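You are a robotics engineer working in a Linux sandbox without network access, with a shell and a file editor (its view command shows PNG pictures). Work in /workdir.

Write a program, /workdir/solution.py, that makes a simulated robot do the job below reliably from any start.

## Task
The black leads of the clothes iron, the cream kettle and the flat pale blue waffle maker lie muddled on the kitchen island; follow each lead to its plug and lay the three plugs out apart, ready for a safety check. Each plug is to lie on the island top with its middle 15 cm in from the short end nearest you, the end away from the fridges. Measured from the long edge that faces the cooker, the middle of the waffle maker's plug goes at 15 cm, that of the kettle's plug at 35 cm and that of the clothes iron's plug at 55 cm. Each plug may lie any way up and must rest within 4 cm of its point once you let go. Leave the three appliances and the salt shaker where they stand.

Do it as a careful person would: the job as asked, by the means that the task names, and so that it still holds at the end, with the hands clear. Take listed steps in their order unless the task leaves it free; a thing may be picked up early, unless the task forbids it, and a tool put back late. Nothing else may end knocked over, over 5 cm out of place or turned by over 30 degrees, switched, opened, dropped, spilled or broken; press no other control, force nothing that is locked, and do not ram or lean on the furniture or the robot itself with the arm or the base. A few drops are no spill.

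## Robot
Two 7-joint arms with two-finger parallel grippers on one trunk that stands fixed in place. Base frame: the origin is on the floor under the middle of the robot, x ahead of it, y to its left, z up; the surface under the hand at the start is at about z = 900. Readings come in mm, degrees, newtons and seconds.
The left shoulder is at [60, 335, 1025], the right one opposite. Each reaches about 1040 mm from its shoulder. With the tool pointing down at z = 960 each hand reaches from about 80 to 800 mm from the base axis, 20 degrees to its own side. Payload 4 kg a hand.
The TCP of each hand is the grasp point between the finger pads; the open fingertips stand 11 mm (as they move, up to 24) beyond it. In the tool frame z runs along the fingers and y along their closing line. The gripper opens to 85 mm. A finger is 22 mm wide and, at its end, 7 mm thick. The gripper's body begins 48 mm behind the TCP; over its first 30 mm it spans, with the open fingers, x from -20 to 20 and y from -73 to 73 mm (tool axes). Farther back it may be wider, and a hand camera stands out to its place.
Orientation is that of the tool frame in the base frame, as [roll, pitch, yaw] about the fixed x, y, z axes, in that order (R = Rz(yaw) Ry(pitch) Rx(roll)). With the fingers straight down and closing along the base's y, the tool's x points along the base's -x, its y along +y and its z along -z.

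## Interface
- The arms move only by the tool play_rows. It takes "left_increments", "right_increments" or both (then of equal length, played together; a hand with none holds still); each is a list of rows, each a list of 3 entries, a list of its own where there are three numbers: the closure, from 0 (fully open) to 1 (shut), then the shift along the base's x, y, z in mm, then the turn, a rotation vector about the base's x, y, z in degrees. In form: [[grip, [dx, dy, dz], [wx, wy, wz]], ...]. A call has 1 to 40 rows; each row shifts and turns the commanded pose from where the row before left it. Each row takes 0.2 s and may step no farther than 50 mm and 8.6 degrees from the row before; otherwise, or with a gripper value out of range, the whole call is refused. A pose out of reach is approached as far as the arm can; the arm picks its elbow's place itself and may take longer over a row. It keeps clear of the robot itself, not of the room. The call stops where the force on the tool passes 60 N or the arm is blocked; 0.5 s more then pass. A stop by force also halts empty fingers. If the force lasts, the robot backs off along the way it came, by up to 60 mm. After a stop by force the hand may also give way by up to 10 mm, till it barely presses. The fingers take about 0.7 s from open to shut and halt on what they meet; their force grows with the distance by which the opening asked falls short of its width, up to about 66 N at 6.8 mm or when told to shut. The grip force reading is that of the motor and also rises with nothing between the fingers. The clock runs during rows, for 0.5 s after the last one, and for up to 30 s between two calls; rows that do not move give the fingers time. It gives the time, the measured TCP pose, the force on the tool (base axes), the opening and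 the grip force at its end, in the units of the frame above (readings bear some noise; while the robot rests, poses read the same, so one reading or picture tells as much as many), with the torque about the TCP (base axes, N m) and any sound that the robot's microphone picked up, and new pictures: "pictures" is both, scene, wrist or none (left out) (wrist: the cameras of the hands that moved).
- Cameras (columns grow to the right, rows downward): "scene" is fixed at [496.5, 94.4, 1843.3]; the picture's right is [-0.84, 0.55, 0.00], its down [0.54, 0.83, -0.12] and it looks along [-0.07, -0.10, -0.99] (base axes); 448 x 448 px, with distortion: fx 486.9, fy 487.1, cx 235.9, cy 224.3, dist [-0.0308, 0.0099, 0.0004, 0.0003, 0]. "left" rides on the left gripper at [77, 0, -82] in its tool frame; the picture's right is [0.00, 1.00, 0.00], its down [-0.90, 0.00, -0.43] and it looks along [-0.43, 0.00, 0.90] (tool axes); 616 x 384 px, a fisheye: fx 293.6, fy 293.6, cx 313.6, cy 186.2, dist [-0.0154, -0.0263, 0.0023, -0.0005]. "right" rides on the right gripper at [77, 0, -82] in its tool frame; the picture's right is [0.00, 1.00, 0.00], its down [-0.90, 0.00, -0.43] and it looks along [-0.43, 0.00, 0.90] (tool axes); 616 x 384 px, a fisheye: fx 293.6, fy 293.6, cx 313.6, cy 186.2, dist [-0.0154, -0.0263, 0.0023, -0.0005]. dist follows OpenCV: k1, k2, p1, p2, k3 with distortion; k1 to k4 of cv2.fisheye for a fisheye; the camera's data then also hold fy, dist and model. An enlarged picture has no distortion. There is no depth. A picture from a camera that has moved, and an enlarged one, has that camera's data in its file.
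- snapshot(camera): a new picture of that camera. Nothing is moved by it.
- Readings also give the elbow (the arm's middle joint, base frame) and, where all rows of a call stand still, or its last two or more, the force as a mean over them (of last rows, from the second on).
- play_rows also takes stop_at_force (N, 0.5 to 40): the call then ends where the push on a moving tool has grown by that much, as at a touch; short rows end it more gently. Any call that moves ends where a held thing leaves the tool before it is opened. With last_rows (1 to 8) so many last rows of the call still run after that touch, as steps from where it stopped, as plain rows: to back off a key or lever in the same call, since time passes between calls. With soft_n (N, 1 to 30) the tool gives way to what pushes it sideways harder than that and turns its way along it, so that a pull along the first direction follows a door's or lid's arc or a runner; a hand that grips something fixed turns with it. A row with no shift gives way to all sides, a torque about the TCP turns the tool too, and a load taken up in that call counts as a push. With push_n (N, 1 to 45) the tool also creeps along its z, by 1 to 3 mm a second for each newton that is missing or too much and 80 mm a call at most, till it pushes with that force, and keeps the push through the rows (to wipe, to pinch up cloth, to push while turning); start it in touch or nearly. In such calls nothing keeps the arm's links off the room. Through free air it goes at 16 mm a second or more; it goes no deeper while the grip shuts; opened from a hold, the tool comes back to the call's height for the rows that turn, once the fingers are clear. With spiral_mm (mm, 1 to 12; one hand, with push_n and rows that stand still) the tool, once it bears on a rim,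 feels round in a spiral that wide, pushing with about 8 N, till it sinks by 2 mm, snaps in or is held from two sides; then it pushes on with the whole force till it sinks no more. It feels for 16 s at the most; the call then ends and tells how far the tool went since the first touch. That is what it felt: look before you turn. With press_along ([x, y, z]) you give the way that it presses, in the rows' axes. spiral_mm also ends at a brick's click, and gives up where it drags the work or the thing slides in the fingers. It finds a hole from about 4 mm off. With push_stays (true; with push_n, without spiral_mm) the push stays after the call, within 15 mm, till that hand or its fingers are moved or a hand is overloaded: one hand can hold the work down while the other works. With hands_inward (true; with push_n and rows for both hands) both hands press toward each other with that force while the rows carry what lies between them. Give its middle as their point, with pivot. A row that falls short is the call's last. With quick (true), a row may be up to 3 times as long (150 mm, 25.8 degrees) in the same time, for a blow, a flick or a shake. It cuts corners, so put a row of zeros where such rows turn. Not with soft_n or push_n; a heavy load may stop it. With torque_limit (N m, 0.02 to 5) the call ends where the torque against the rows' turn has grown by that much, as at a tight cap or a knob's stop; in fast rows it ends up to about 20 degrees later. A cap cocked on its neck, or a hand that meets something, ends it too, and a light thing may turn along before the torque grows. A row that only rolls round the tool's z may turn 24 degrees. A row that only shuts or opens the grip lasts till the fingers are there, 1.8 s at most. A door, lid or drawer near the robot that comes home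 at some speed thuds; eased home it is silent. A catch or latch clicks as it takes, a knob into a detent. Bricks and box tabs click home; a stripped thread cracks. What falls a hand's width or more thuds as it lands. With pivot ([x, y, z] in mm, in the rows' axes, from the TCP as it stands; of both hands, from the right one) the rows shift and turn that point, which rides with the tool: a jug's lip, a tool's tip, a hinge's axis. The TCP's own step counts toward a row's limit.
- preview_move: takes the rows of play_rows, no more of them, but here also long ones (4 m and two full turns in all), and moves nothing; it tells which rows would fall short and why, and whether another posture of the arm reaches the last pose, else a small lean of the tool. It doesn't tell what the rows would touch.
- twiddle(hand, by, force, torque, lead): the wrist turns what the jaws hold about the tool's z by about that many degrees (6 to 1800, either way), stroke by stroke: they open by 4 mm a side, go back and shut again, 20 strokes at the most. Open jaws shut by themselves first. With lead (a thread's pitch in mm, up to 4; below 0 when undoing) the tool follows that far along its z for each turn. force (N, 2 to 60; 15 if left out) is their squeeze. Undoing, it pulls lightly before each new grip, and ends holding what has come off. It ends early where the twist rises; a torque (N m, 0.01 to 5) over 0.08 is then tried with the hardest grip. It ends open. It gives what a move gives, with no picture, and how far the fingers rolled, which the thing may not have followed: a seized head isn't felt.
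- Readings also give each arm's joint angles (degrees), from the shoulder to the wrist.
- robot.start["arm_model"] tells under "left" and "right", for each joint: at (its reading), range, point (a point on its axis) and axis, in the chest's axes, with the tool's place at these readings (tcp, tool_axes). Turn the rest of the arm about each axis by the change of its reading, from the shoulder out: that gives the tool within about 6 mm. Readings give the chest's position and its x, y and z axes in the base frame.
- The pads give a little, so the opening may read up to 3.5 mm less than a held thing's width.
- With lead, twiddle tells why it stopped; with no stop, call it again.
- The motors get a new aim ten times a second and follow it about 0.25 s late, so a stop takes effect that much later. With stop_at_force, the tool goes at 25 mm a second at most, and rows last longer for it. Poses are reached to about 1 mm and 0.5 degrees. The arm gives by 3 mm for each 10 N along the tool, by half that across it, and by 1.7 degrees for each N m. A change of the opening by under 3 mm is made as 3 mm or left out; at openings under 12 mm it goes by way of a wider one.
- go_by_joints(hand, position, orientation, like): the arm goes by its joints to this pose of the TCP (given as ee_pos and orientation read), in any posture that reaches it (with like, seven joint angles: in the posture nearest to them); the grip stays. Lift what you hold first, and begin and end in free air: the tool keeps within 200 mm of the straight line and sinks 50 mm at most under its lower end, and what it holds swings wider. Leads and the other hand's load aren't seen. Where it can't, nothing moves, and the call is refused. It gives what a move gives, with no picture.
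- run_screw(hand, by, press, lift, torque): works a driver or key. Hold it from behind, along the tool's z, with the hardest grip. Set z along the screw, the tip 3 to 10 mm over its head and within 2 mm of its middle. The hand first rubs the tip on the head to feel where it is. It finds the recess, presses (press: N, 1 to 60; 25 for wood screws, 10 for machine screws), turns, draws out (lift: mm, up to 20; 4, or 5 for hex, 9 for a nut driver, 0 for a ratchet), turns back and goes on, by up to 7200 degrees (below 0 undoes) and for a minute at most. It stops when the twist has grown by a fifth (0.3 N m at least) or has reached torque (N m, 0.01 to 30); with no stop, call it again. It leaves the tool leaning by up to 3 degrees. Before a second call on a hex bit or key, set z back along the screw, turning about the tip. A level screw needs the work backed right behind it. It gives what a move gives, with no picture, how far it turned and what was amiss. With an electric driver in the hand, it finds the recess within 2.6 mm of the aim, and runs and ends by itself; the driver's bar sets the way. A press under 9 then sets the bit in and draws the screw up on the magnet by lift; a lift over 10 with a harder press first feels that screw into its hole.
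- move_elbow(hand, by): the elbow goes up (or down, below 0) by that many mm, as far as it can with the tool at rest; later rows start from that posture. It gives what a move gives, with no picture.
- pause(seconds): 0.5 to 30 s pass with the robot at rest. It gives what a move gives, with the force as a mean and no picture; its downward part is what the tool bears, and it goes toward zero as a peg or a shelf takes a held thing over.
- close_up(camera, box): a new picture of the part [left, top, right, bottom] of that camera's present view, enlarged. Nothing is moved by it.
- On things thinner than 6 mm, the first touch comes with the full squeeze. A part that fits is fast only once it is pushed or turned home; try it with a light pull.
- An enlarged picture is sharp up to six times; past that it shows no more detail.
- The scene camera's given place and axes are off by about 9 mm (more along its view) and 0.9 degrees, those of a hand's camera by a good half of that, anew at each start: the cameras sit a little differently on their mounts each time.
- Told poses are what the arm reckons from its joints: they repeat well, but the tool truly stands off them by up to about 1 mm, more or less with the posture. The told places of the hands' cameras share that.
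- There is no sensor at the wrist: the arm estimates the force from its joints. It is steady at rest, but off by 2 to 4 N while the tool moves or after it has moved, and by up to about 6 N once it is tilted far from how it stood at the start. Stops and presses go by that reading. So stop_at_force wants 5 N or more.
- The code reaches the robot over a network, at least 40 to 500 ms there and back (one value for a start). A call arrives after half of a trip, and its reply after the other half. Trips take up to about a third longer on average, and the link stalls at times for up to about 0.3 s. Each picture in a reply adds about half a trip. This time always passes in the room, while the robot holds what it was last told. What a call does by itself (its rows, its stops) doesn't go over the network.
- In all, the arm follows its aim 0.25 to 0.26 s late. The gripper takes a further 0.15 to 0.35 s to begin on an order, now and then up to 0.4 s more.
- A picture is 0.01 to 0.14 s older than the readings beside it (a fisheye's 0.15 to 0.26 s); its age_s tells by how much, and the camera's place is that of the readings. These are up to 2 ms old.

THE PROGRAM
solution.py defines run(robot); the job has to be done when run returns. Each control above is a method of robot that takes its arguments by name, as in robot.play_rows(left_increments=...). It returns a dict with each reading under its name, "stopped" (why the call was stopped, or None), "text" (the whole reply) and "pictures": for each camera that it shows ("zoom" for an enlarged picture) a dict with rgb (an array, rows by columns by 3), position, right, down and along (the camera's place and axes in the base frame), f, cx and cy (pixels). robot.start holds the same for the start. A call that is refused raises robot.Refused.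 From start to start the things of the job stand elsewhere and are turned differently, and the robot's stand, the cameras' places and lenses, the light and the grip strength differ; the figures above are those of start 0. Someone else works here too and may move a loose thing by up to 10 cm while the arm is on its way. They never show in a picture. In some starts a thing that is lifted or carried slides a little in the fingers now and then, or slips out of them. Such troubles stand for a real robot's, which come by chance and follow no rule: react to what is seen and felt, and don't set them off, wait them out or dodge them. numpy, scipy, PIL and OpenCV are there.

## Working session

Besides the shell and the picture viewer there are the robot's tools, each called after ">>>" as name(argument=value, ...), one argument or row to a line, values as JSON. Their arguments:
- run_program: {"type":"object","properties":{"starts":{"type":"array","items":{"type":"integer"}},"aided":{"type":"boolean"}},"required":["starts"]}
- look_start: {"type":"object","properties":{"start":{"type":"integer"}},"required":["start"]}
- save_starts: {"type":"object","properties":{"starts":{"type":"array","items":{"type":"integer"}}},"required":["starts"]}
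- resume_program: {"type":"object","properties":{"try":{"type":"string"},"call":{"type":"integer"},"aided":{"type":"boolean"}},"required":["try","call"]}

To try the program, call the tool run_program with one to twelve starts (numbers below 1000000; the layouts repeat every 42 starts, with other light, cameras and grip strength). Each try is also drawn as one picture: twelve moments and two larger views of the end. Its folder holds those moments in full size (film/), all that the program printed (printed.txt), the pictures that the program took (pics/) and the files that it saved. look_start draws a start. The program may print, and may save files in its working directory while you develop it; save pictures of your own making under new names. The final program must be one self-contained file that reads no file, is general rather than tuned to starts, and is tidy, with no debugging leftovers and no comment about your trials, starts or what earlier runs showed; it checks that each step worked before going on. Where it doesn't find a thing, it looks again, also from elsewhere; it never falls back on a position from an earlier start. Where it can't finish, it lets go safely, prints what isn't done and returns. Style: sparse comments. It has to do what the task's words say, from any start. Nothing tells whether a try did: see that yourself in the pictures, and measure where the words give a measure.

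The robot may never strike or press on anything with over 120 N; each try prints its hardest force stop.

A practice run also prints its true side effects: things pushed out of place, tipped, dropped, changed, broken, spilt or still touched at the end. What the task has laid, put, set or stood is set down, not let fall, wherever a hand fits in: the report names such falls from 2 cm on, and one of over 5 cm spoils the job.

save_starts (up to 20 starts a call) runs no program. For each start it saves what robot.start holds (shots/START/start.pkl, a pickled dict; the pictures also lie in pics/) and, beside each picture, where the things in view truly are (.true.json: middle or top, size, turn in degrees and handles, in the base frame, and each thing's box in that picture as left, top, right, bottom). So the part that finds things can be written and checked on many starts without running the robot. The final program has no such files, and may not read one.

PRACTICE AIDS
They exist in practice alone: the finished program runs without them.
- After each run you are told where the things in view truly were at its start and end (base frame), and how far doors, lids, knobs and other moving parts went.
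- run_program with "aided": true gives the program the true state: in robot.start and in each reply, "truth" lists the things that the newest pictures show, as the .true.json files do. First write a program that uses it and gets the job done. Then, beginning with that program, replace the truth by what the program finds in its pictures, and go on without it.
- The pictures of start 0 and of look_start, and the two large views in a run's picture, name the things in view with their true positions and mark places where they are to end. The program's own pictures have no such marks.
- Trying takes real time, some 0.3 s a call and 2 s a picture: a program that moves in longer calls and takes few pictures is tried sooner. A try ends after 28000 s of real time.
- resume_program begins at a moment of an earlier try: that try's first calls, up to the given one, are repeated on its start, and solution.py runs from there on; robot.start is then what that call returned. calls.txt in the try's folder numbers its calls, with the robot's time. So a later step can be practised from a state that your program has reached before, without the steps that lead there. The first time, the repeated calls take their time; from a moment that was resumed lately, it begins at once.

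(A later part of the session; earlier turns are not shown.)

```bash
cd /workdir/dev; cat plan.py
```

```text
from rods import *

NAMES = ("waffle maker", "kettle", "clothes iron")
GOALS = np.array([(150.0, 150), (150, 350), (150, 550)])
HOVER = 70.0
UP = np.array([0, 0, 1.0, 0, 0, 0])
# The leads may behave like any of these: stiffness (N mm^2), and the curvature (1/mm) beyond which they take a set.
CORDS = np.array([(4000, 0.007), (6000, 0.012), (17000, 0.011)])
# A swing: how far the plug overshoots (turn, u, v), what share of that shift stays, the plug's spin,
# what share of the spin is done half-way, and how far the path bulges there (u, v).
SWING_RANGE = np.array([(-110, -120, -120, 0, -300, 0, -110, -110), (110, 120, 120, 0.5, 300, 0.9, 110, 110)])
SWING_SPREAD = np.array([20, 20, 20, 0.1, 18, 0.15, 22, 22])
Grip = collections.namedtuple("Grip", "cost hand pose width widest opening")
Load = collections.namedtuple("Load", "kind by_lead anchor axes")
Carry = collections.namedtuple("Carry", "cost load grip poses swing rebound tug")


def level_normal(direction):
    return unit(np.cross(direction, (0, 0, 1)))


def crossings(first, second):
    """Where two curves cross, seen from above: the sense of each crossing and whether the first lies on top."""
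    def cross(a, b):
        return a[..., 0] * b[..., 1] - a[..., 1] * b[..., 0]

    a, b, offset = np.diff(first, axis=0)[:, None], np.diff(second, axis=0)[None], second[None, :-1] - first[:-1, None]
    area = cross(a, b) + 1e-9
    s, t = cross(offset, b) / area, cross(offset, a) / area
    i, j = np.nonzero((s >= 0) & (s < 1) & (t >= 0) & (t < 1) & (abs(area) > 1e-6))
    return np.sign(area[i, j]), s[i, j] * a[i, 0, 2] - t[i, j] * b[0, j, 2] > offset[i, j, 2]


def clasps(first, second):
    sense, above = crossings(first, second)
    return min(abs(sense[above].sum()), abs(sense[~above].sum()))


def cover(points, centre):
    """From 0 to 1, how much these points of leads are in the way of a hand that takes a plug from above."""
    offset = points - centre[..., None, :]
    return (((55 - norm(offset[..., :2])) / 30).clip(0, 1) * (offset[..., 2] / 15 + 0.7).clip(0, 1)).max(-1, initial=0)


def remoteness(error):
    return 40 * error ** 2 / (error ** 2 + 900)


class Scene:
    """What a survey found, in the island's axes."""

    def __init__(self, island, solid, kettle, plugs, leads, strays, margin=0.0):
        self.island, self.kettle, self.plugs, self.leads, self.strays, self.margin = island, kettle, plugs, leads, strays, margin
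        self.solid = spatial.cKDTree(solid)
        self.loose = spatial.cKDTree(np.vstack([leads, (0, 0, -1000)]))

    def certainty(self):
        """One for each plug found, and up to one more as the naming is plainly better than any other."""
        return sum(plug is not None for plug in self.plugs) + min(self.margin / 15, 1)

    def crowding(self, poses):
        """Above 0 where the hand comes near an appliance, the top or a standing loop; about 1 at a touch."""
        balls = self.island.from_base(hand_balls(poses))
        hard = self.solid.query(balls, distance_upper_bound=90)[0] - HAND[:, 3]
        hard[..., 6:] = np.minimum(hard[..., 6:], balls[..., 6:, 2] - HAND[6:, 3] - 20)
        soft = (self.loose.query(balls[..., 4:, :], distance_upper_bound=70)[0] - HAND[4:, 3]).min(-1)
        return (1 - hard.min(-1) / 22).clip(min=0) ** 2 + 0.15 * (1 - soft / 8).clip(0, 2)

    def appliances(self):
        """Points on the kettle and on the waffle maker, in the base frame."""
        points = self.solid.data
        near = norm(points[:, :2] - self.kettle) < 100
        return [self.island.to_base(points[part]) for part in (near & (points[:, 2] > 120), ~near & (points[:, 1] < self.kettle[1] - 90))]

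    def middle(self, kind):
        """The middle of body and pins, seen from above."""
        return self.plugs[kind].points(np.array([0, 0, -9.5]))[:2]

    def error(self, kind):
        """How far a plug is from its point; infinite where it is missing or its lead holds it clear of the top."""
        plug = self.plugs[kind]
        lying = plug and (plug.points(FEET[:, :3])[:, 2] - FEET[:, 3]).min() < 10
        return norm(self.middle(kind) - GOALS[kind]) if lying else np.inf

    def plug_grips(self, kind):
        """Ways to take a plug: across its body, by its faces or by its sleeve."""
        plug = self.plugs[kind]
        x, y, z = plug.axes.T
        holds = [(abs(shift) * 0.5, plug.centre + shift * y, x, 36, 56) for shift in (0, -8, 8, 15)]
        holds += [(14, plug.centre - 13 * y, z, 23, 60), (30 + 60 * abs(y[2]), plug.points(SLEEVE), level_normal(y), 11, 34)]
        return self.grips(holds, plug)

    def grips(self, holds, own=None):
        """Hand poses for holds (cost, place, closing line, width, opening), the best first."""
        island, found = self.island, []
        bodies = [plug.points(BALLS[:, :3] * 1.1) for plug in self.plugs if plug and plug is not own]
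        pitch, roll, depth = grid(range(-40, 41, 10), range(-24, 25, 8), (13, 7, 2)).reshape(-1, 3).T
        for cost, spot, across, width, opening in holds:
            along = turn(across * pitch[:, None]) @ unit((0, 0, -1) + across * across[2])
            axes = np.stack([np.cross(across, along), across + 0 * along, along], -1) @ turn(roll[:, None] * (1, 0, 0))
            tip, lean = spot + axes[..., 2] * depth[:, None], np.degrees(np.arccos(-axes[:, 2, 2]))
            floor = tip[:, 2] - 11 * abs(axes[:, 2, 0]) - (opening / 2 + 7) * abs(axes[:, 2, 1])
            leads, risk = self.leads[norm(self.leads - spot) > 22 * (width < 12)], 0
            for others, weight in ((np.vstack([leads, *bodies]), 1), (self.strays, 0.2)):
                a, b, c = np.moveaxis((others[norm(others - spot) < 100] - tip[:, None]) @ axes, -1, 0)
                pinch = np.minimum.reduce([18 - abs(a), abs(b) - width / 2 + 6, opening / 2 + 14 - abs(b), 7 - c])
                throat = np.minimum(16 - abs(a), -depth[:, None] - c) * (abs(b) < width / 2)
                snag = throat.clip(0, 6) * np.interp(-c, (35, 55), (2.5, 9))
                risk = np.maximum(risk, weight * (pinch.clip(0, 9) ** 2 + snag).max(1, initial=0))
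            total = cost + risk + 0.7 * (13 - depth) + 0.15 * lean + (0.1 * abs(roll) if width < 12 else 0.05 * roll ** 2)
            keep = (lean < 48) & (floor > 2)
            tcp = island.to_base(tip - axes[..., 2] * finger_tip(width))[keep]
            widest = np.where((width == 23) | (width == 36) & (risk < 1), 46, width + 2.5 + (width == 36) * abs(roll) / 3.5)
            for hand, flip in itertools.product(SIDE, (0, 180)) if keep.any() else ():
                poses = pose_of(hand, tcp, island.axes.T @ axes[keep] @ turn([0, 0, flip]))
                found += [Grip(price, hand, pose, width, most, opening) for price, pose, most
                          in zip(total[keep] + self.awkwardness(hand, poses), poses, widest[keep])]
        return sorted(found, key=lambda grip: grip.cost)

    def awkwardness(self, hand, poses):
        return 80 * np.maximum(strain(hand, poses), strain(hand, drawn_back(poses, HOVER))) + 100 * self.crowding(poses)

    def squeeze(self, kind, way, obstacles):
        """How much too near a path comes to the other plugs, the appliances, the rim and the end of the lead's reach."""
        points = between(way, 10)
        gaps = [norm(points - other) - 62 for other in obstacles]
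        gaps.append(self.solid.query(np.column_stack([points, np.full(len(points), 60)]))[0] - 45)
        if kind != IRON:
            gaps.append(0.92 * (LENGTHS[kind] + 33) - norm(points - self.plugs[kind].lead[-1, :2]))
        gaps.append(np.minimum.reduce([points[:, 0], points[:, 1], WIDTH - points[:, 1]]) - 60)
        return sum((min(gap[0], 0) - gap.min()).clip(min=0) for gap in gaps)

    def ways(self, kind, start, target, obstacles):
        """Paths over the top, straight or round another plug, each with its cost."""
        side = turn([0, 0, 90])[:2, :2] @ unit(target - start)
        beside = [other + d * side for other in obstacles if norm(other - (start + target) / 2) < norm(target - start) / 2 + 70
                  for d in (-85, 85)]
        ways = [np.array([start, target])] + [np.array([start, via, target]) for via in beside + [(start + target) / 2 - (70, 0)]]
        costs = [0.02 * self.squeeze(kind, way, obstacles) ** 2 + 0.015 * norm(np.diff(way, axis=0)).sum() for way in ways]
        return [(costs[i], ways[i]) for i in np.argsort(costs)[:4]]

    def next_move(self, effort, curves=None, height=200):
        """(cost, plug, way) of the first carry in the order that brings the plugs home with the fewest leads hooked together."""
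        curves = curves or {kind: plug.curve() for kind, plug in enumerate(self.plugs) if plug}
        if not effort:
            return self.muddle(curves), None, None
        options = []
        for kind in effort:
            rest, later = [curves[other] for other in curves if other != kind], {other: effort[other] for other in effort if other != kind}
            pinned = sum((~crossings(curves[kind], curve)[1]).sum() * (1 if curve[-1, 2] < 200 else 0.2) for curve in rest)
            price = 35 * min(pinned, 2) + effort[kind] * (1 if height == 200 else 0.3)
            for toll, way in self.ways(kind, curves[kind][-1, :2], GOALS[kind], [curve[-1, :2] for curve in rest]):
                after = {**curves, kind: np.vstack([curves[kind], np.column_stack([way, np.full(len(way), height)])])}
                options.append((price + toll + self.next_move(later, after, height + 20)[0], kind, way))
        return min(options, key=lambda option: option[0])

    @staticmethod
    def muddle(curves):
        ends = {kind: np.vstack([curve, (*curve[-1, :2], 500), (-500, GOALS[kind, 1], 500)]) for kind, curve in curves.items()}
        return sum(20 * clasps(curves[a], curves[b]) if b == IRON else 60 * clasps(ends[a], ends[b])
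                   for a, b in itertools.combinations(curves, 2))

    def free_spot(self, kind, aim):
        """A spot close to the aim where no lead would lie under the plug."""
        staying = self.leads[spatial.cKDTree(self.plugs[kind].lead[:90]).query(self.leads)[0] > 4]
        if not len(staying):
            return aim
        offsets = np.vstack([(0, 0), 6 * circle(12)[:, :2], 12 * circle(12)[:, :2]])
        gap = spatial.cKDTree(staying[:, :2]).query(aim + offsets)[0]
        return aim + offsets[(0.6 * norm(offsets) + (22 - gap).clip(min=0)).argmin()]

    def put(self, load, hand, first, spot, spin, keep, outward):
        """The hand's poses with the load over the spot and spun round; they keep a share of their lean, and lean outward."""
        island, last = self.island, first.copy()
        last[:, 3] += spin
        last[:, 4:] = keep[:, None] * first[:, 4:] @ turn([0, 0, spin])[:2, :2].T
        last[:, 4:] += outward[:, None] * level_normal(island.to_base([*spot, 0]) - shoulder(hand))[:2]
        change = island.axes @ tool_axes(last) @ tool_axes(first).transpose(0, 2, 1) @ island.axes.T
        held = change @ (island.from_base(first[:, :3]) - load.anchor)[..., None]
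        last[:, :3] = island.to_base((*spot, 18 if load.by_lead else load.anchor[2]) + held[..., 0])
        return last, change @ load.axes

    def carry(self, load, way, grips, swing):
        """The handiest grip for this swing, and the hand's poses from there to the release."""
        further, past, (stay, spin, early), bulge = swing[0], swing[1:3], swing[3:6], swing[6:]
        way = np.array([way[0], (way[1] if len(way) > 2 else way.mean(0)) + bulge, way[-1] + past, way[-1] + stay * past])
        others = [plug.centre[:2] for kind, plug in enumerate(self.plugs) if plug and (kind != load.kind or load.by_lead)]
        share, lift, found = np.array([[0], [early], [1]]), np.clip(60 - load.anchor[2], 18, 35), []
        for hand in SIDE:
            own = [grip for grip in grips if grip.hand == hand][:40]
            pick, keep, outward = grid(range(len(own)), (1, 0.5, 0), (0, 15)).reshape(-1, 3).T
            own = [own[int(i)] for i in pick]
            first = np.array([grip.pose for grip in own])
            peak, _ = self.put(load, hand, first, way[-2], spin + further, keep, outward)
            last, axes = self.put(load, hand, first, way[-1], spin, keep, outward)
            roll, pitch = np.degrees(np.arcsin(axes[:, 2, :2].clip(-1, 1))).T
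            total = (np.array([grip.cost for grip in own]) + 0.01 * abs(first[:, 3] - PARK[hand][3]) + 0.05 * norm(last[:, 4:])
                     + 0.5 * abs(roll - np.degrees(np.arcsin(load.axes[2, 0]))) + 0.3 * (abs(pitch - 10) - 20).clip(min=0)
                     + 80 * strain(hand, np.array([peak, last, drawn_back(last, HOVER)])).max(0))
            for i in np.argsort(total)[[0, 2, 6, 14, 30]]:
                poses = first[i] + share * (peak[i] - first[i])
                poses[:, :2] += (way[:-1] - way[0] - share * (way[-2] - way[0])) @ self.island.axes[:2, :2]
                poses = np.vstack([first[i], np.vstack([poses, last[i]]) + lift * UP, last[i]])
                swept = between([drawn_back(first[i], HOVER), *poses, drawn_back(last[i], HOVER)], 7)
                found.append((total[i] + 80 * strain(hand, swept).max() + 100 * self.crowding(swept).max(), own[i], poses))
        cost, grip, poses = min(found, key=lambda entry: entry[0])
        cost += 0.02 * self.squeeze(load.kind, way, others) ** 2 + 0.015 * (abs(spin) + abs(further) + norm(past) + norm(bulge))
        return Carry(cost, load, grip, poses, swing, None, 0 if load.kind == IRON else np.inf)

    def rehearse(self, carries, aims, cords):
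        """Plays carries of one load through with a model of the leads, and adds to their cost what comes of them."""
        bound = min(carry.cost for carry in carries) + 50
        load, carries = carries[0].load, [carry for carry in carries if carry.cost < bound]
        plugs = {kind: plug for kind, plug in enumerate(self.plugs) if plug and plug.traced}
        count = int(max(norm(np.diff(carry.poses, axis=0)).sum() for carry in carries) / 12) + 2
        poses = np.repeat([resample(carry.poses, count) for carry in carries], len(cords), 0).swapaxes(0, 1)
        axes, places = self.island.axes @ tool_axes(poses), self.island.from_base(poses[..., None, :3])
        hands = places[0] + GRIPPER[:, :6].reshape(-1, 3) @ axes[0].swapaxes(-1, -2)
        rods = Rods(plugs, self.kettle, self.plugs[WAFFLE].lead[-1, 0] if WAFFLE in plugs else np.inf,
                    np.tile(cords, (len(carries), 1)), load, hands.reshape(len(hands), -1, 2, 3))
        path = places + (rods.points()[1][:, rods.handle] - places[0]) @ axes[0] @ axes.swapaxes(-1, -2)
        path = np.concatenate([path, path[[-1] * 3]])
        if not load.by_lead:
            clearance = (path[..., 2] - FEET[:, 3]).min(-1, keepdims=True)
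            path[..., 2] -= np.concatenate([clearance[:-3].clip(max=0), clearance[-3:]])
        tug = np.sort([rods.step(step) for step in path[1:]][2:-3], 0)[-2]
        before = rods.points()[1][:, rods.feet[load.kind]]
        rods.let_go()
        for _ in range(22):
            rods.step()
        joints, balls, starts, ends = rods.points()
        after, excess = balls[:, rods.feet[load.kind]], (tug - 2.5).clip(0, 12)
        cost = 0.2 * norm(after - before).max(1) + 5 * excess + 0.5 * excess ** 2 + 0.3 * (10 - joints[..., :2]).clip(min=0).max((1, 2))
        cost += 0.1 * (joints[..., 2] - 50).clip(min=0).max(1) + 10 * ((rods.corners() - 0.6).clip(min=0) ** 2).sum(1)
        leads = np.concatenate([starts, (starts + ends) / 2], 1)
        for kind, own in rods.feet.items():
            centre, error = balls[:, own][:, :8].mean(1), norm(balls[:, own, :2].mean(1) - aims[kind])
            hindrance = cover(leads[:, np.tile(rods.clear_of[kind], 2)], centre) + (1 - self.solid.query(centre + 30 * UP[:3])[0] / 80).clip(min=0)
            cost += (1 + hindrance) * remoteness(error) + 0.2 * error
        turned = wrap(bearing(FEET[:, 1] @ after) - bearing(FEET[:, 1] @ before))
        rebound = np.column_stack([turned, (after - before).mean(1)[:, :2]]).reshape(len(carries), -1, 3)
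        if SHOW: SHOW.append((carries, joints, balls, rods, cost.reshape(len(carries), -1), tug.reshape(len(carries), -1), rebound))  #dbg
        return [carry._replace(cost=carry.cost + price.mean(), rebound=back.mean(0), tug=pull.max())
                for carry, price, back, pull in zip(carries, np.split(cost, len(carries)), rebound, np.split(tug, len(carries)))]

    def handling(self, kind, way, grips, cords, past, dice):
        """A lead springs back unless it is first bent further than it is to stay; this searches for the right swing."""
        plug, aims = self.plugs[kind], GOALS.copy()
        load, aims[kind] = Load(kind, False, np.r_[self.middle(kind), plug.centre[2]], plug.axes), way[-1]
        swings = np.array([(0, *past, 0.3, spin, 0.3, 0, 0) for spin in range(-270, 271, 30)])
        if not plug.traced:
            return min((self.carry(load, way, grips, swing) for swing in swings), key=lambda carry: carry.cost + 0.15 * abs(carry.swing[4]))
        swings = np.tile(swings, (3, 1))
        swings[:, 0] += 0.3 * swings[:, 4]
        swings[:, 1:3] += 40 * unit(way[-1] - way[-2]) * (not past.any())
        swings[len(swings) // 3:] += dice.normal(size=swings[len(swings) // 3:].shape) * SWING_SPREAD * (1, 1, 1, 1, 1, 1, 2.5, 2.5)
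        tried = []
        for parents, children in ((14, 3), (8, 5), (5, 7), (2, 12), (0, 0)):
            tried += self.rehearse([self.carry(load, way, grips, swing.clip(*SWING_RANGE)) for swing in swings], aims, cords)
            tried.sort(key=lambda carry: carry.cost)
            unlike = [carry for i, carry in enumerate(tried) if sum(abs(carry.swing[4] - better.swing[4]) < 45 for better in tried[:i]) < 2]
            swings = [carry.swing - np.r_[carry.rebound, [0] * 5] * dice.uniform(0.5, 1.8) + dice.normal(size=8) * SWING_SPREAD * min(child, 1)
                      for carry in unlike[:parents] for child in range(children)]
        return tried[0]

    def uncovering(self, kind, cords):
        """The best way to take hold of a lead that stands over this plug and lay it aside, or None."""
        centre, holds, found = self.plugs[kind].centre, [], []
        for owner, plug in enumerate(self.plugs):
            if plug and (plug.traced or owner == IRON) and cover(plug.lead[6 * (owner == kind):], centre) > 0.3:
                for i in range(10, len(plug.lead) - 10, 4):
                    spot, tangent = plug.lead[i], unit(plug.lead[i - 2] - plug.lead[i + 2])
                    if spot[2] > 18 and norm((spot - centre)[:2]) < 90 and abs(tangent[2]) < 0.8:
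                        across = level_normal(tangent)
                        load = Load(owner, True, spot, np.column_stack([across, tangent, np.cross(across, tangent)]))
                        holds.append((self.grips([(0, spot, across, 7, 30)]), load))
        for grips, load in sorted([hold for hold in holds if hold[0]], key=lambda hold: hold[0][0].cost)[:4]:
            targets = np.vstack([centre[:2] + reach * circle(12)[:, :2] for reach in (75, 110, 145)])
            carries = [self.carry(load, np.array([load.anchor[:2], target]), grips, np.array([0, 0, 0, 0, spin, 0.4, 0, 0]))
                       for target in targets if norm(target - load.anchor[:2]) < 170 and target[0] < centre[0] + 40 for spin in (-45, 0, 45)]
            if load.kind == IRON:
                errors = np.array([min(self.error(other), 200) for other in (WAFFLE, KETTLE)])
                rest = (remoteness(errors) + 0.2 * errors).sum()
                found += [carry._replace(cost=carry.cost + rest + 0.1 * norm(carry.poses[-1] - carry.poses[0])) for carry in carries]
            elif carries:
                found += self.rehearse(carries, GOALS, cords)
        return min(found, key=lambda carry: carry.cost, default=None)
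SHOW = []  #dbg
```

```bash
cd /workdir/dev; cat job.py; cat dbg.py
```

```text
from plan import *

# Poses from which the hand cameras look at the leads: u, v, z, then yaw and lean.
LOOKS = {"right": np.array([(279, 53, 272, -66, 28, 4), (287, 95, 194, -38, 20, 11),
                            (54, 254, 198, -27, -14, -22), (-11, 137, 263, -54, -16, -28)], float),
         "left": np.array([(15, 576, 262, 226, -22, -27), (199, 450, 183, 216, -28, -18),
                           (99, 391, 162, 297, -21, -8), (69, 534, 239, 288, -26, -19)], float)}
SIDESTEPS = np.array([(0, 0, 0), (0, 22, 0), (0, -22, 0), (30, 0, 0), (-30, 0, 0)])
# Letting go, stage by stage: how far the hand draws back, and the opening of the jaws.
RETREAT = ((0, 58), (21, 58), (28, 72), (35, 85), (HOVER + 8, 85))
LEVER = np.array([1, 1, 1, 0.6, 0.6, 0.6])
MOVES = 14


class GiveUp(Exception):
    pass


class Job:
    def __init__(self, robot):
        self.robot, self.arms, self.dice = robot, Arms(robot), np.random.default_rng(0)
        self.mounts = {camera: np.zeros(6) for camera in ("scene", *SIDE)}
        self.calibrated, self.scene, self.wide, self.kettle, self.island = False, None, None, None, None
        self.last_hand, self.failures, self.slides, self.watch = "right", 0, 0, None
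        self.expected, self.trust, self.shunned = {}, 15, []
        self.rebounds, self.uncoverings, self.past = np.zeros(3), np.zeros(3), np.zeros((3, 2))

    def view(self, camera):
        return View(self.arms.reading["pictures"][camera], camera, self.mounts)

    def zoom(self, us, vs):
        x, y, _ = self.wide.pixel(self.island.to_base(grid(us, vs, [0])))
        box = np.clip([x.min(), y.min(), x.max(), y.max()], 0, np.tile(self.wide.rgb.shape[1::-1], 2) - 1)
        return View(self.robot.close_up(camera="scene", box=box.astype(int).tolist())["pictures"]["zoom"], "scene", self.mounts)

    def overview(self):
        return self.zoom((-30, 420), (-30, 730))

    def get_bearings(self):
        """Find the island and the kettle roughly, so that the hands can go in for a closer look."""
        arms = self.arms
        views = [View(self.robot.start["pictures"][hand], hand, self.mounts) for hand in SIDE]
        for attempt in range(3):
            arms.play({hand: arms.rows(hand, [PARK[hand] + attempt * np.array([-40, 0, 40, 0, 0, 0])]) + arms.still(hand, 3)
                       for hand in SIDE}, pictures="both")
            self.wide = self.view("scene")
            seen = [self.wide] + views * (attempt > 0)
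            edges, self.island = find_island(seen, Island((250, -100), -45), 150, 15)
            self.kettle, rim = find_kettle(seen, self.island.to_base([420, 350, 0])[:2], 240)
            log('bearings %.2f %.0f' % (edges, rim), DBG.frame(self.island), DBG.kettle(self.kettle))  #dbg
            if edges > 0.2 and rim > 6:
                break
            views += [self.view(hand) for hand in SIDE]
        solid = self.island.from_base(kettle_points([self.wide], self.kettle))
        self.scene = Scene(self.island, solid, None, [None] * 3, np.zeros((0, 3)), np.zeros((0, 3)))

    def route(self, hand, target):
        """Waypoints to the target that keep the hand off the appliances and the leads."""
        start = self.arms.pose(hand)
        hub = self.island.to_base([90, 330 + 110 * SIDE[hand], 170])
        first, last = np.r_[hub, start[3:]], np.r_[hub, target[3:]]
        rise, above = start + UP * max(TOP + 150 - start[2], 0), target + UP * max(TOP + 150 - target[2], 0)

        def cost(way):
            swept = between([start, *way], 12)
            return 100 * self.scene.crowding(swept).max() + 40 * strain(hand, swept).max() + 0.5 * len(way)

        return min(([rise, *via, above, target] for via in ([], [first], [last], [first, last])), key=cost)

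    def travel(self, targets, pictures=None):
        arms = self.arms
        for together in (True, False):
            rows = {hand: arms.rows(hand, self.route(hand, pose)) + arms.still(hand, 3 if pictures else 0) for hand, pose in targets.items()}
            if not arms.play(rows, pictures):
                break
        for hand, pose in targets.items():  #dbg
            if not arms.arrived(hand, pose):  #dbg
                log('   OFF', hand, pose.round(), (arms.pose(hand) - pose).round(), np.round(arms.reading[hand + '_joint angles']))  #dbg
        return all(arms.arrived(hand, pose) for hand, pose in targets.items())

    def look_pose(self, hand, look, spread):
        """The usual pose, or one near it; further from it where that is crowded or earlier looks fell short."""
        offsets = self.dice.normal(size=(40, 6)) * (14, 14, 8, 7, 2, 2) * np.linspace(spread, spread + 2.5, 40)[:, None]
        offsets[:, 2] = abs(offsets[:, 2])
        poses = np.r_[self.island.to_base(look[:3]), look[3:]] + offsets
        return poses[(100 * self.scene.crowding(poses) + 40 * strain(hand, poses) + np.linspace(0, 4, 40)).argmin()]

    def photograph(self, spread):
        views, leaving = [], {}
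        for hand in sorted(SIDE, key=lambda hand: hand != self.last_hand):
            self.arms.closure[hand] = 0.0
            for look in LOOKS[hand][::-1 if hand == self.last_hand else 1]:
                self.travel({hand: self.look_pose(hand, look, spread), **leaving}, "wrist")
                if hand in self.arms.reading.get("pictures", ()):
                    views.append(self.view(hand))
                leaving = {}
            leaving = {hand: PARK[hand]}
        self.travel(leaving)
        for hand in SIDE:
            self.arms.unwind(hand)
        return views + [self.overview(), self.zoom((110, 380), (130, 520))]

    def among_leads(self, points):
        u, v, _ = np.moveaxis(self.island.from_base(points), -1, 0)
        return (u > 25) & (u < 380) & (v > 30) & (v < WIDTH - 30) & (norm(points[..., :2] - self.kettle) > 115)

    def interpret(self, views):
        """The scene that the views show, or None where they don't agree."""
        if not self.calibrated:
            for error in self.mounts.values():
                error[:] = 0
            for view in views:
                view.place()
        fit = calibrate(views, views[-2], self.among_leads, self.kettle, not self.calibrated)
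        log('  fit', fit and round(fit, 2))  #dbg
        if fit is None or fit < 1.0:
            self.calibrated = False
            return None
        if not self.calibrated:
            self.wide.place()
            edges, found = find_island(views[:-1] + [self.wide], self.island, 70, 3)
            shift, self.island = norm(found.origin - self.island.origin), Island(found.to_base([3, 3, 0])[:2], found.heading)
            log('  island %.2f' % edges, DBG.frame(self.island))  #dbg
            self.calibrated = edges > 0.15 and shift < 45
            if not self.calibrated:
                return None
        island = self.island
        kettle, rim = find_kettle(views, self.kettle, 110)
        blue = find_blue(views[:-1], island, kettle)
        if rim < 25 or blue is None:
            return None
        self.kettle = kettle
        cream = kettle_points(views[:-1], kettle)
        for view in views:
            view.draw_outline([blue[0], cream[norm(cream[:, :2] - kettle) < 85]])
        solid = island.from_base(np.vstack([*blue, cream]))
        axis = island.from_base(np.r_[kettle, TOP])[:2]
        tracer = Tracer(Hull(views[::-1], island, kettle), axis, find_outlets(island.from_base(blue[0]), axis), solid)

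        def cost(result):
            return result[0] + self.trust * sum(min(norm(plug.centre[:2] - self.expected[kind]) / 120, 1) if plug else 1
                                                for kind, plug in enumerate(result[1]) if kind in self.expected)

        if not tracer.plugs:
            return None
        results = sorted(tracer.solve(), key=cost)
        least, plugs, through = results[0]
        leads = np.vstack([plug.lead for plug in plugs if plug] + [through])
        strays = tracer.marks[spatial.cKDTree(leads).query(tracer.marks)[0] > 7]
        scene = Scene(island, solid, axis, plugs, leads, strays, cost(results[1]) - cost(results[0]))
        if all(plugs):
            self.trust = np.clip((min(result[0] for result in results[1:]) - least) / 2, self.trust, 60)
        DBG.survey(self, views, scene, tracer)  #dbg
        return scene

    def survey(self):
        """Look until all three plugs are found and it is plain whose they are."""
        best = None
        for attempt in range(4):
            scene = self.interpret(self.photograph(min(self.failures + attempt, 2)))
            if scene and (best is None or scene.certainty() > best.certainty() - 0.1):
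                best = self.scene = scene
            if best and best.certainty() >= (3.99, 3, 2, 1)[attempt]:
                self.expected.update({kind: plug.centre[:2] for kind, plug in enumerate(best.plugs) if plug})
                return
        raise GiveUp("the plugs can't be made out")

    def in_place(self, view, plug):
        """Whether a fresh view still shows the plug where the survey found it."""
        depth = view.within(self.island.to_base(plug.points(BALLS[:, :3])), self.kettle)
        log('   in place', np.sort(depth)[:4].round(1))  #dbg
        return np.sort(depth)[1] > -2

    def grips(self, kind):
        """The ways to take a plug; those like a grip that failed come later."""
        grips = self.scene.plug_grips(kind)
        for failed in self.shunned if grips else ():
            gaps = norm(np.array([grip.pose for grip in grips])[:, :3] - failed.pose[:3]) / 25
            grips = [grip._replace(cost=grip.cost + (gap < 1) * (10 + 25 * (grip.width == failed.width) * max(1 - gap, 0.3)))
                     for grip, gap in zip(grips, gaps)]
        return sorted(grips, key=lambda grip: grip.cost)

    def choose(self, pending):
        """The plug that is next, its aim, and the carry that takes it there or lays a lead off it (None if there is none)."""
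        scene, grips = self.scene, {kind: self.grips(kind) for kind in pending}
        effort = {kind: own[0].cost if own else 1e4 for kind, own in grips.items()}
        _, kind, way = scene.next_move(effort)
        way = np.vstack([way[:-1], scene.free_spot(kind, way[-1])])
        cords = CORDS * (1 + min(self.rebounds[kind], 4) * np.array([0.35, 0.12]))
        options = [scene.handling(kind, way, grips[kind], cords, self.past[kind], self.dice)] if grips[kind] else []
        if scene.plugs[kind].traced and self.uncoverings[kind] < 3 and all(carry.grip.cost > 20 or carry.tug > 10 for carry in options):
            options += filter(None, [scene.uncovering(kind, cords)])
        carry = min(options, key=lambda carry: carry.cost, default=None)
        log('MOVE', 'WKI'[kind], 'LEAD' if carry and carry.load.by_lead else 'home', 'effort', np.round([effort.get(k, -1) for k in range(3)]), 'way', way.round().ravel(), [round(c.cost) for c in options])  #dbg
        if carry: log('   cost %.0f' % carry.cost, carry.grip.hand, carry.poses[0].round(), 'width', carry.grip.width, 'swing', carry.swing.round(1), 'reb', carry.rebound is not None and carry.rebound.round())  #dbg
        return kind, way[-1], carry

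    def take(self, grip):
        """Goes down from the hover and grips; whether the jaws hold something of the right width."""
        arms, hand = self.arms, grip.hand
        arms.jaws(hand, grip.opening)
        arms.move(hand, [drawn_back(grip.pose, 45)], step=15)
        arms.move(hand, [grip.pose], step=5, stop_at_force=10)
        DBG.show('   down')  #dbg
        if norm(arms.pose(hand)[:3] - grip.pose[:3]) > 6:
            return False
        held = arms.jaws(hand, max(grip.width - 16, 0))
        DBG.show('   grip %.1f' % held)  #dbg
        return (22 if grip.width > 12 else 2.5) < held < grip.widest

    def state(self, hand):
        return self.arms.pose(hand), np.array(self.arms.reading[hand + "_force"])

    def haul(self, hand, way, stretch, trail):
        """Goes stretch by stretch until the lead tugs or an appliance begins to slide; returns why it stopped, or None."""
        arms, way = self.arms, np.vstack([trail[-1][0], way])
        length = norm(np.diff(way * LEVER, axis=0)).sum()
        for poses in np.array_split(resample(way, int(length / 4) + 2, LEVER)[1:], int(length / stretch) + 1):
            stopped = arms.move(hand, poses, step=6, swing=7, stop_at_force=9, pictures="scene")
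            trail.append(self.state(hand))
            if self.watch.slid(arms.reading["pictures"]["scene"]):
                self.slides += 1
                log('   SLIDE', self.watch.shift)  #dbg
                return stopped or "sliding"
            if stopped or norm(trail[-1][1] - trail[0][1]) > 10:
                return stopped or "tugging"
        return None

    def carry(self, kind, hand, poses, tug):
        """Lift, cross over and set down by touch. Where the lead holds it back, the plug is set down short of that place."""
        arms, trail = self.arms, [self.state(hand)]
        stretch = 10 if self.slides else 18 if tug > 3.5 else 35
        stopped = self.haul(hand, poses[1:-2], stretch, trail)
        DBG.show('   peak')  #dbg
        beyond = norm((arms.pose(hand) - poses[-3])[:2]) < norm((poses[-2] - poses[-3])[:2])
        if not stopped or beyond and "left the tool" not in stopped:
            stopped = self.haul(hand, poses[-2:-1], stretch, trail)
        DBG.show('   over')  #dbg
        log('   forces', [round(float(norm(f - trail[0][1]))) for _, f in trail], 'tug %.1f' % tug, stopped and stopped[:20])  #dbg
        log('   watch', [(min(d[0] for d in DETAIL[k::2]), max(d[1] for d in DETAIL[k::2] if d[0] >= 6 or d is DETAIL[k])) for k in (0, 1)]); DETAIL.clear()  #dbg
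        if stopped and "left the tool" in stopped:
            return False
        if stopped:
            self.rebounds[kind] += 1
            back = np.array([pose for pose, _ in trail[::-1]])
            arms.move(hand, back[1:][np.r_[0, np.cumsum(norm(np.diff(back * LEVER, axis=0)))][:-1] < 45], step=10)
        pose, width = arms.pose(hand), arms.reading[hand + "_opening"]
        axes = tool_axes(pose)
        pose[2] = TOP + 3 - axes[2, 2] * finger_tip(width) + 11 * abs(axes[2, 0]) + (width / 2 + 7) * abs(axes[2, 1])
        arms.move(hand, [pose], step=5, stop_at_force=7)
        DBG.show('   set  z%.0f' % arms.pose(hand)[2])  #dbg
        return not stopped

    def release(self, hand):
        """Lets go and draws back. Where a lead has caught on the hand, it goes down again and steps aside first."""
        arms, start = self.arms, self.arms.pose(hand)
        for sidestep in SIDESTEPS:
            out = start + np.r_[(tool_axes(start) @ sidestep)[:2], 0, 0, 0, 0]
            arms.jaws(hand, 85 if sidestep.any() else 58)
            trail = [self.state(hand)]
            for back, opening in RETREAT:
                if opening > arms.reading[hand + "_opening"] + 3:
                    arms.jaws(hand, opening)
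                if self.haul(hand, [drawn_back(out, back)], 7 if self.slides else 11, trail):
                    break
            else:
                DBG.show('   free %s' % [round(float(norm(f - trail[0][1]))) for _, f in trail])  #dbg
                return
            DBG.show('   CAUGHT')  #dbg
            arms.move(hand, [out, start], step=6, stop_at_force=10)
        raise GiveUp("a lead has caught on the %s hand" % hand)

    def attempt(self, kind, carry):
        """One carry from start to end; whether it went as planned."""
        load, grip, hand = carry.load, carry.grip, carry.grip.hand
        DBG.act = dict(kind=kind, hand=hand, poses=carry.poses, width=grip.width, stages=[], swing=carry.swing, load=tuple(load))  #dbg
        DETAIL.clear()  #dbg
        self.watch = Watch(View(self.robot.snapshot(camera="scene")["pictures"]["scene"], "scene", self.mounts), self.scene.appliances())
        self.last_hand = hand
        if not self.travel({hand: drawn_back(grip.pose, HOVER)}, "wrist") or not self.in_place(self.view(hand), self.scene.plugs[kind]):
            log('   FAILED hover')  #dbg
            return False
        taken = self.take(grip)
        carried = taken and self.carry(kind, hand, carry.poses, carry.tug)
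        if taken and not load.by_lead:
            self.expected[kind] = self.island.from_base(self.arms.pose(hand)[:3])[:2]
        self.release(hand)
        if not carried:
            log('   FAILED', 'carry' if taken else 'take')  #dbg
            self.shunned.append(grip)
        return carried

    def shift_one(self, pending):
        """One carry and a new survey; how far the plug sprang back goes into its next carry."""
        kind, aim, carry = self.choose(pending) if pending else (None, None, None)
        carried = carry and self.attempt(kind, carry)
        self.failures = 0 if carried else self.failures + 1
        self.survey()
        if carry and carry.load.by_lead:
            self.uncoverings[kind] += 1
        elif carried and self.scene.plugs[kind]:
            rebound = self.scene.middle(kind) - aim
            self.rebounds[kind] += norm(rebound) > 24
            past = carry.swing[1:3] - rebound
            self.past[kind] = past * (norm(rebound) > 24) * min(1, 80 / (norm(past) + 1e-9))

    def astray(self, tolerance):
        return [kind for kind in range(3) if self.scene.error(kind) > tolerance]

    def work(self):
        self.get_bearings()
        self.survey()
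        for count in range(MOVES):
            pending = self.astray(np.interp(count, (6, 14), (29, 34)))
            if not pending:
                self.robot.pause(seconds=2)
                view = self.overview()
                if all(self.in_place(view, plug) for plug in self.scene.plugs):
                    return
            self.shift_one([kind for kind in pending if self.scene.plugs[kind]])
        if self.astray(35):
            raise GiveUp("too many tries")


def run(robot):
    robot = DBG.wrap(robot)  #dbg
    job = Job(robot)
    DBG.job = job  #dbg
    try:
        job.work()
        print("The three plugs lie at their points.")
    except (GiveUp, robot.Refused) as reason:
        print("Not done (%s): the plug of the %s." % (reason, " and of the ".join(NAMES[kind] for kind in job.astray(35))))
    finally:  #dbg
        DBG.finish()  #dbg
import pickle as _pickle, time as _time


class _Dbg:
    N = ['waffle iron plug', 'kettle base plug', 'iron plug']
    U = np.array([1, -1, 0]) / 2 ** .5
    V = np.array([1, 1, 0]) / 2 ** .5

    def __init__(s):
        s.T, s.T0, s.O, s.n, s.clock, s.t0, s.notes = {}, {}, None, 0, 0, _time.time(), []
        np.set_printoptions(linewidth=220, suppress=True)

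    def log(s, *a):
        t = ' '.join(map(str, a))
        for k in ('FAILED', 'OFF', 'LEAD', 'CAUGHT', 'MOVE', 'left the tool', 'WRONG', 'MISSING', 'SLIDE'):
            if k in t: s.notes.append(k)
        with open('log.txt', 'a') as f: f.write(t + '\n')

    def upd(s, r):
        s.clock = r.get('clock', s.clock)
        for t in r.get('truth') or ():
            s.T[t['name']] = t; s.T0.setdefault(t['name'], t)
        if s.O is None and 'island top' in s.T: s.O = np.array(s.T['island top']['top']) - 630 * s.U - 351 * s.V
        if s.O is None and 'kettle base' in s.T: s.O = np.array([*s.T['kettle base']['centre'][:2], 900]) - 419 * s.U - 336 * s.V

    def wrap(s, robot):
        s.robot = robot; s.upd(robot.start)

        class P:
            def __getattr__(self, k):
                f = getattr(robot, k)
                if k in ('start', 'Refused'): return f
                def g(**kw):
                    r = f(**kw); s.upd(r); return r
                return g
        return P()

    def uv(s, p):
        d = np.array(p) - s.O; return np.array([d @ s.U, d @ s.V, d[2]])

    def frame(s, isl):
        if s.O is None: return isl.origin.round(), round(isl.heading, 1)
        return [(s.uv(isl.to_base([150, v, 0]))[:2] - (150, v)).round().tolist() for v in (150, 550)]

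    def kettle(s, k):
        return (k - s.T['kettle base']['centre'][:2]).round() if 'kettle base' in s.T else k.round()

    def errs(s):
        return np.array([norm(s.uv(s.T[n]['centre'])[:2] - g) for n, g in zip(s.N, GOALS)]).round()

    def shifts(s):
        return {n: round(float(norm(np.array(t['centre']) - s.T0[n]['centre']))) for n, t in s.T.items()
                if 'centre' in t and 'plug' not in n and 'cord' not in n and norm(np.array(t['centre']) - s.T0[n]['centre']) > 2}

    act = None

    def show(s, tag):
        if s.act: s.act['stages'].append((tag.split()[0], s.job.arms.pose(s.act['hand']), {n: s.T.get(n) for n in s.N}, s.job.arms.reading[s.act['hand'] + '_opening']))
        if s.O is None: return s.log(tag, 't%.0f' % s.clock)
        s.log('%-14s' % tag, ' '.join('%s(%4d,%4d,%3d) y%4d t%3d' % (n[0], *s.uv(s.T[n]['centre']), wrap(s.T[n]['yaw'] + 135), s.T[n]['tilt']) for n in s.N), s.errs(), 't%.0f' % s.clock, s.shifts() or '')

    def survey(s, job, views, scene, tracer):
        msg = ''
        for k, (p, n) in enumerate(zip(scene.plugs, s.N)):
            if not p: msg += '| MISSING '; continue
            msg += '| %s m%d L%d ' % (scene.middle(k).round(), p.misfit, 5 * len(p.lead))
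            if n in s.T:
                ax = scene.island.axes.T @ p.axes; e = norm(scene.island.to_base([*scene.middle(k), 0])[:2] - s.T[n]['centre'][:2])
                msg += 'e%d y%d t%d/%d %s' % (e, wrap(bearing(ax[:, 0]) - s.T[n]['yaw']), np.degrees(np.arccos(ax[2, 2])), s.T[n]['tilt'], 'WRONG ' * int(e > 25))
        s.log('SURVEY %d margin %.0f' % (s.n, scene.margin), msg, 'strays', len(scene.strays))
        s.show('  truth')
        _pickle.dump(dict(pics=[dict(v.picture, cam=v.camera) for v in views], mounts=job.mounts, nudges=[v.nudge for v in views], O=s.O, K=job.kettle,
                          island=(job.island.origin[:2], job.island.heading), T=dict(s.T), solid=scene.solid.data, outlets=tracer.outlets,
                          plugs=[p and vars(p) for p in scene.plugs], leads=scene.leads, strays=scene.strays, act=s.act), open('s%d.pkl' % s.n, 'wb'))
        s.n += 1; s.act = None

    def finish(s):
        s.show('FINAL')
        print(s.errs() if s.O is not None else '', 'surveys', s.n, {k: s.notes.count(k) for k in set(s.notes)}, s.shifts(), 't%.0f real %.0f' % (s.clock, _time.time() - s.t0))


DBG = _Dbg()
log = DBG.log
```

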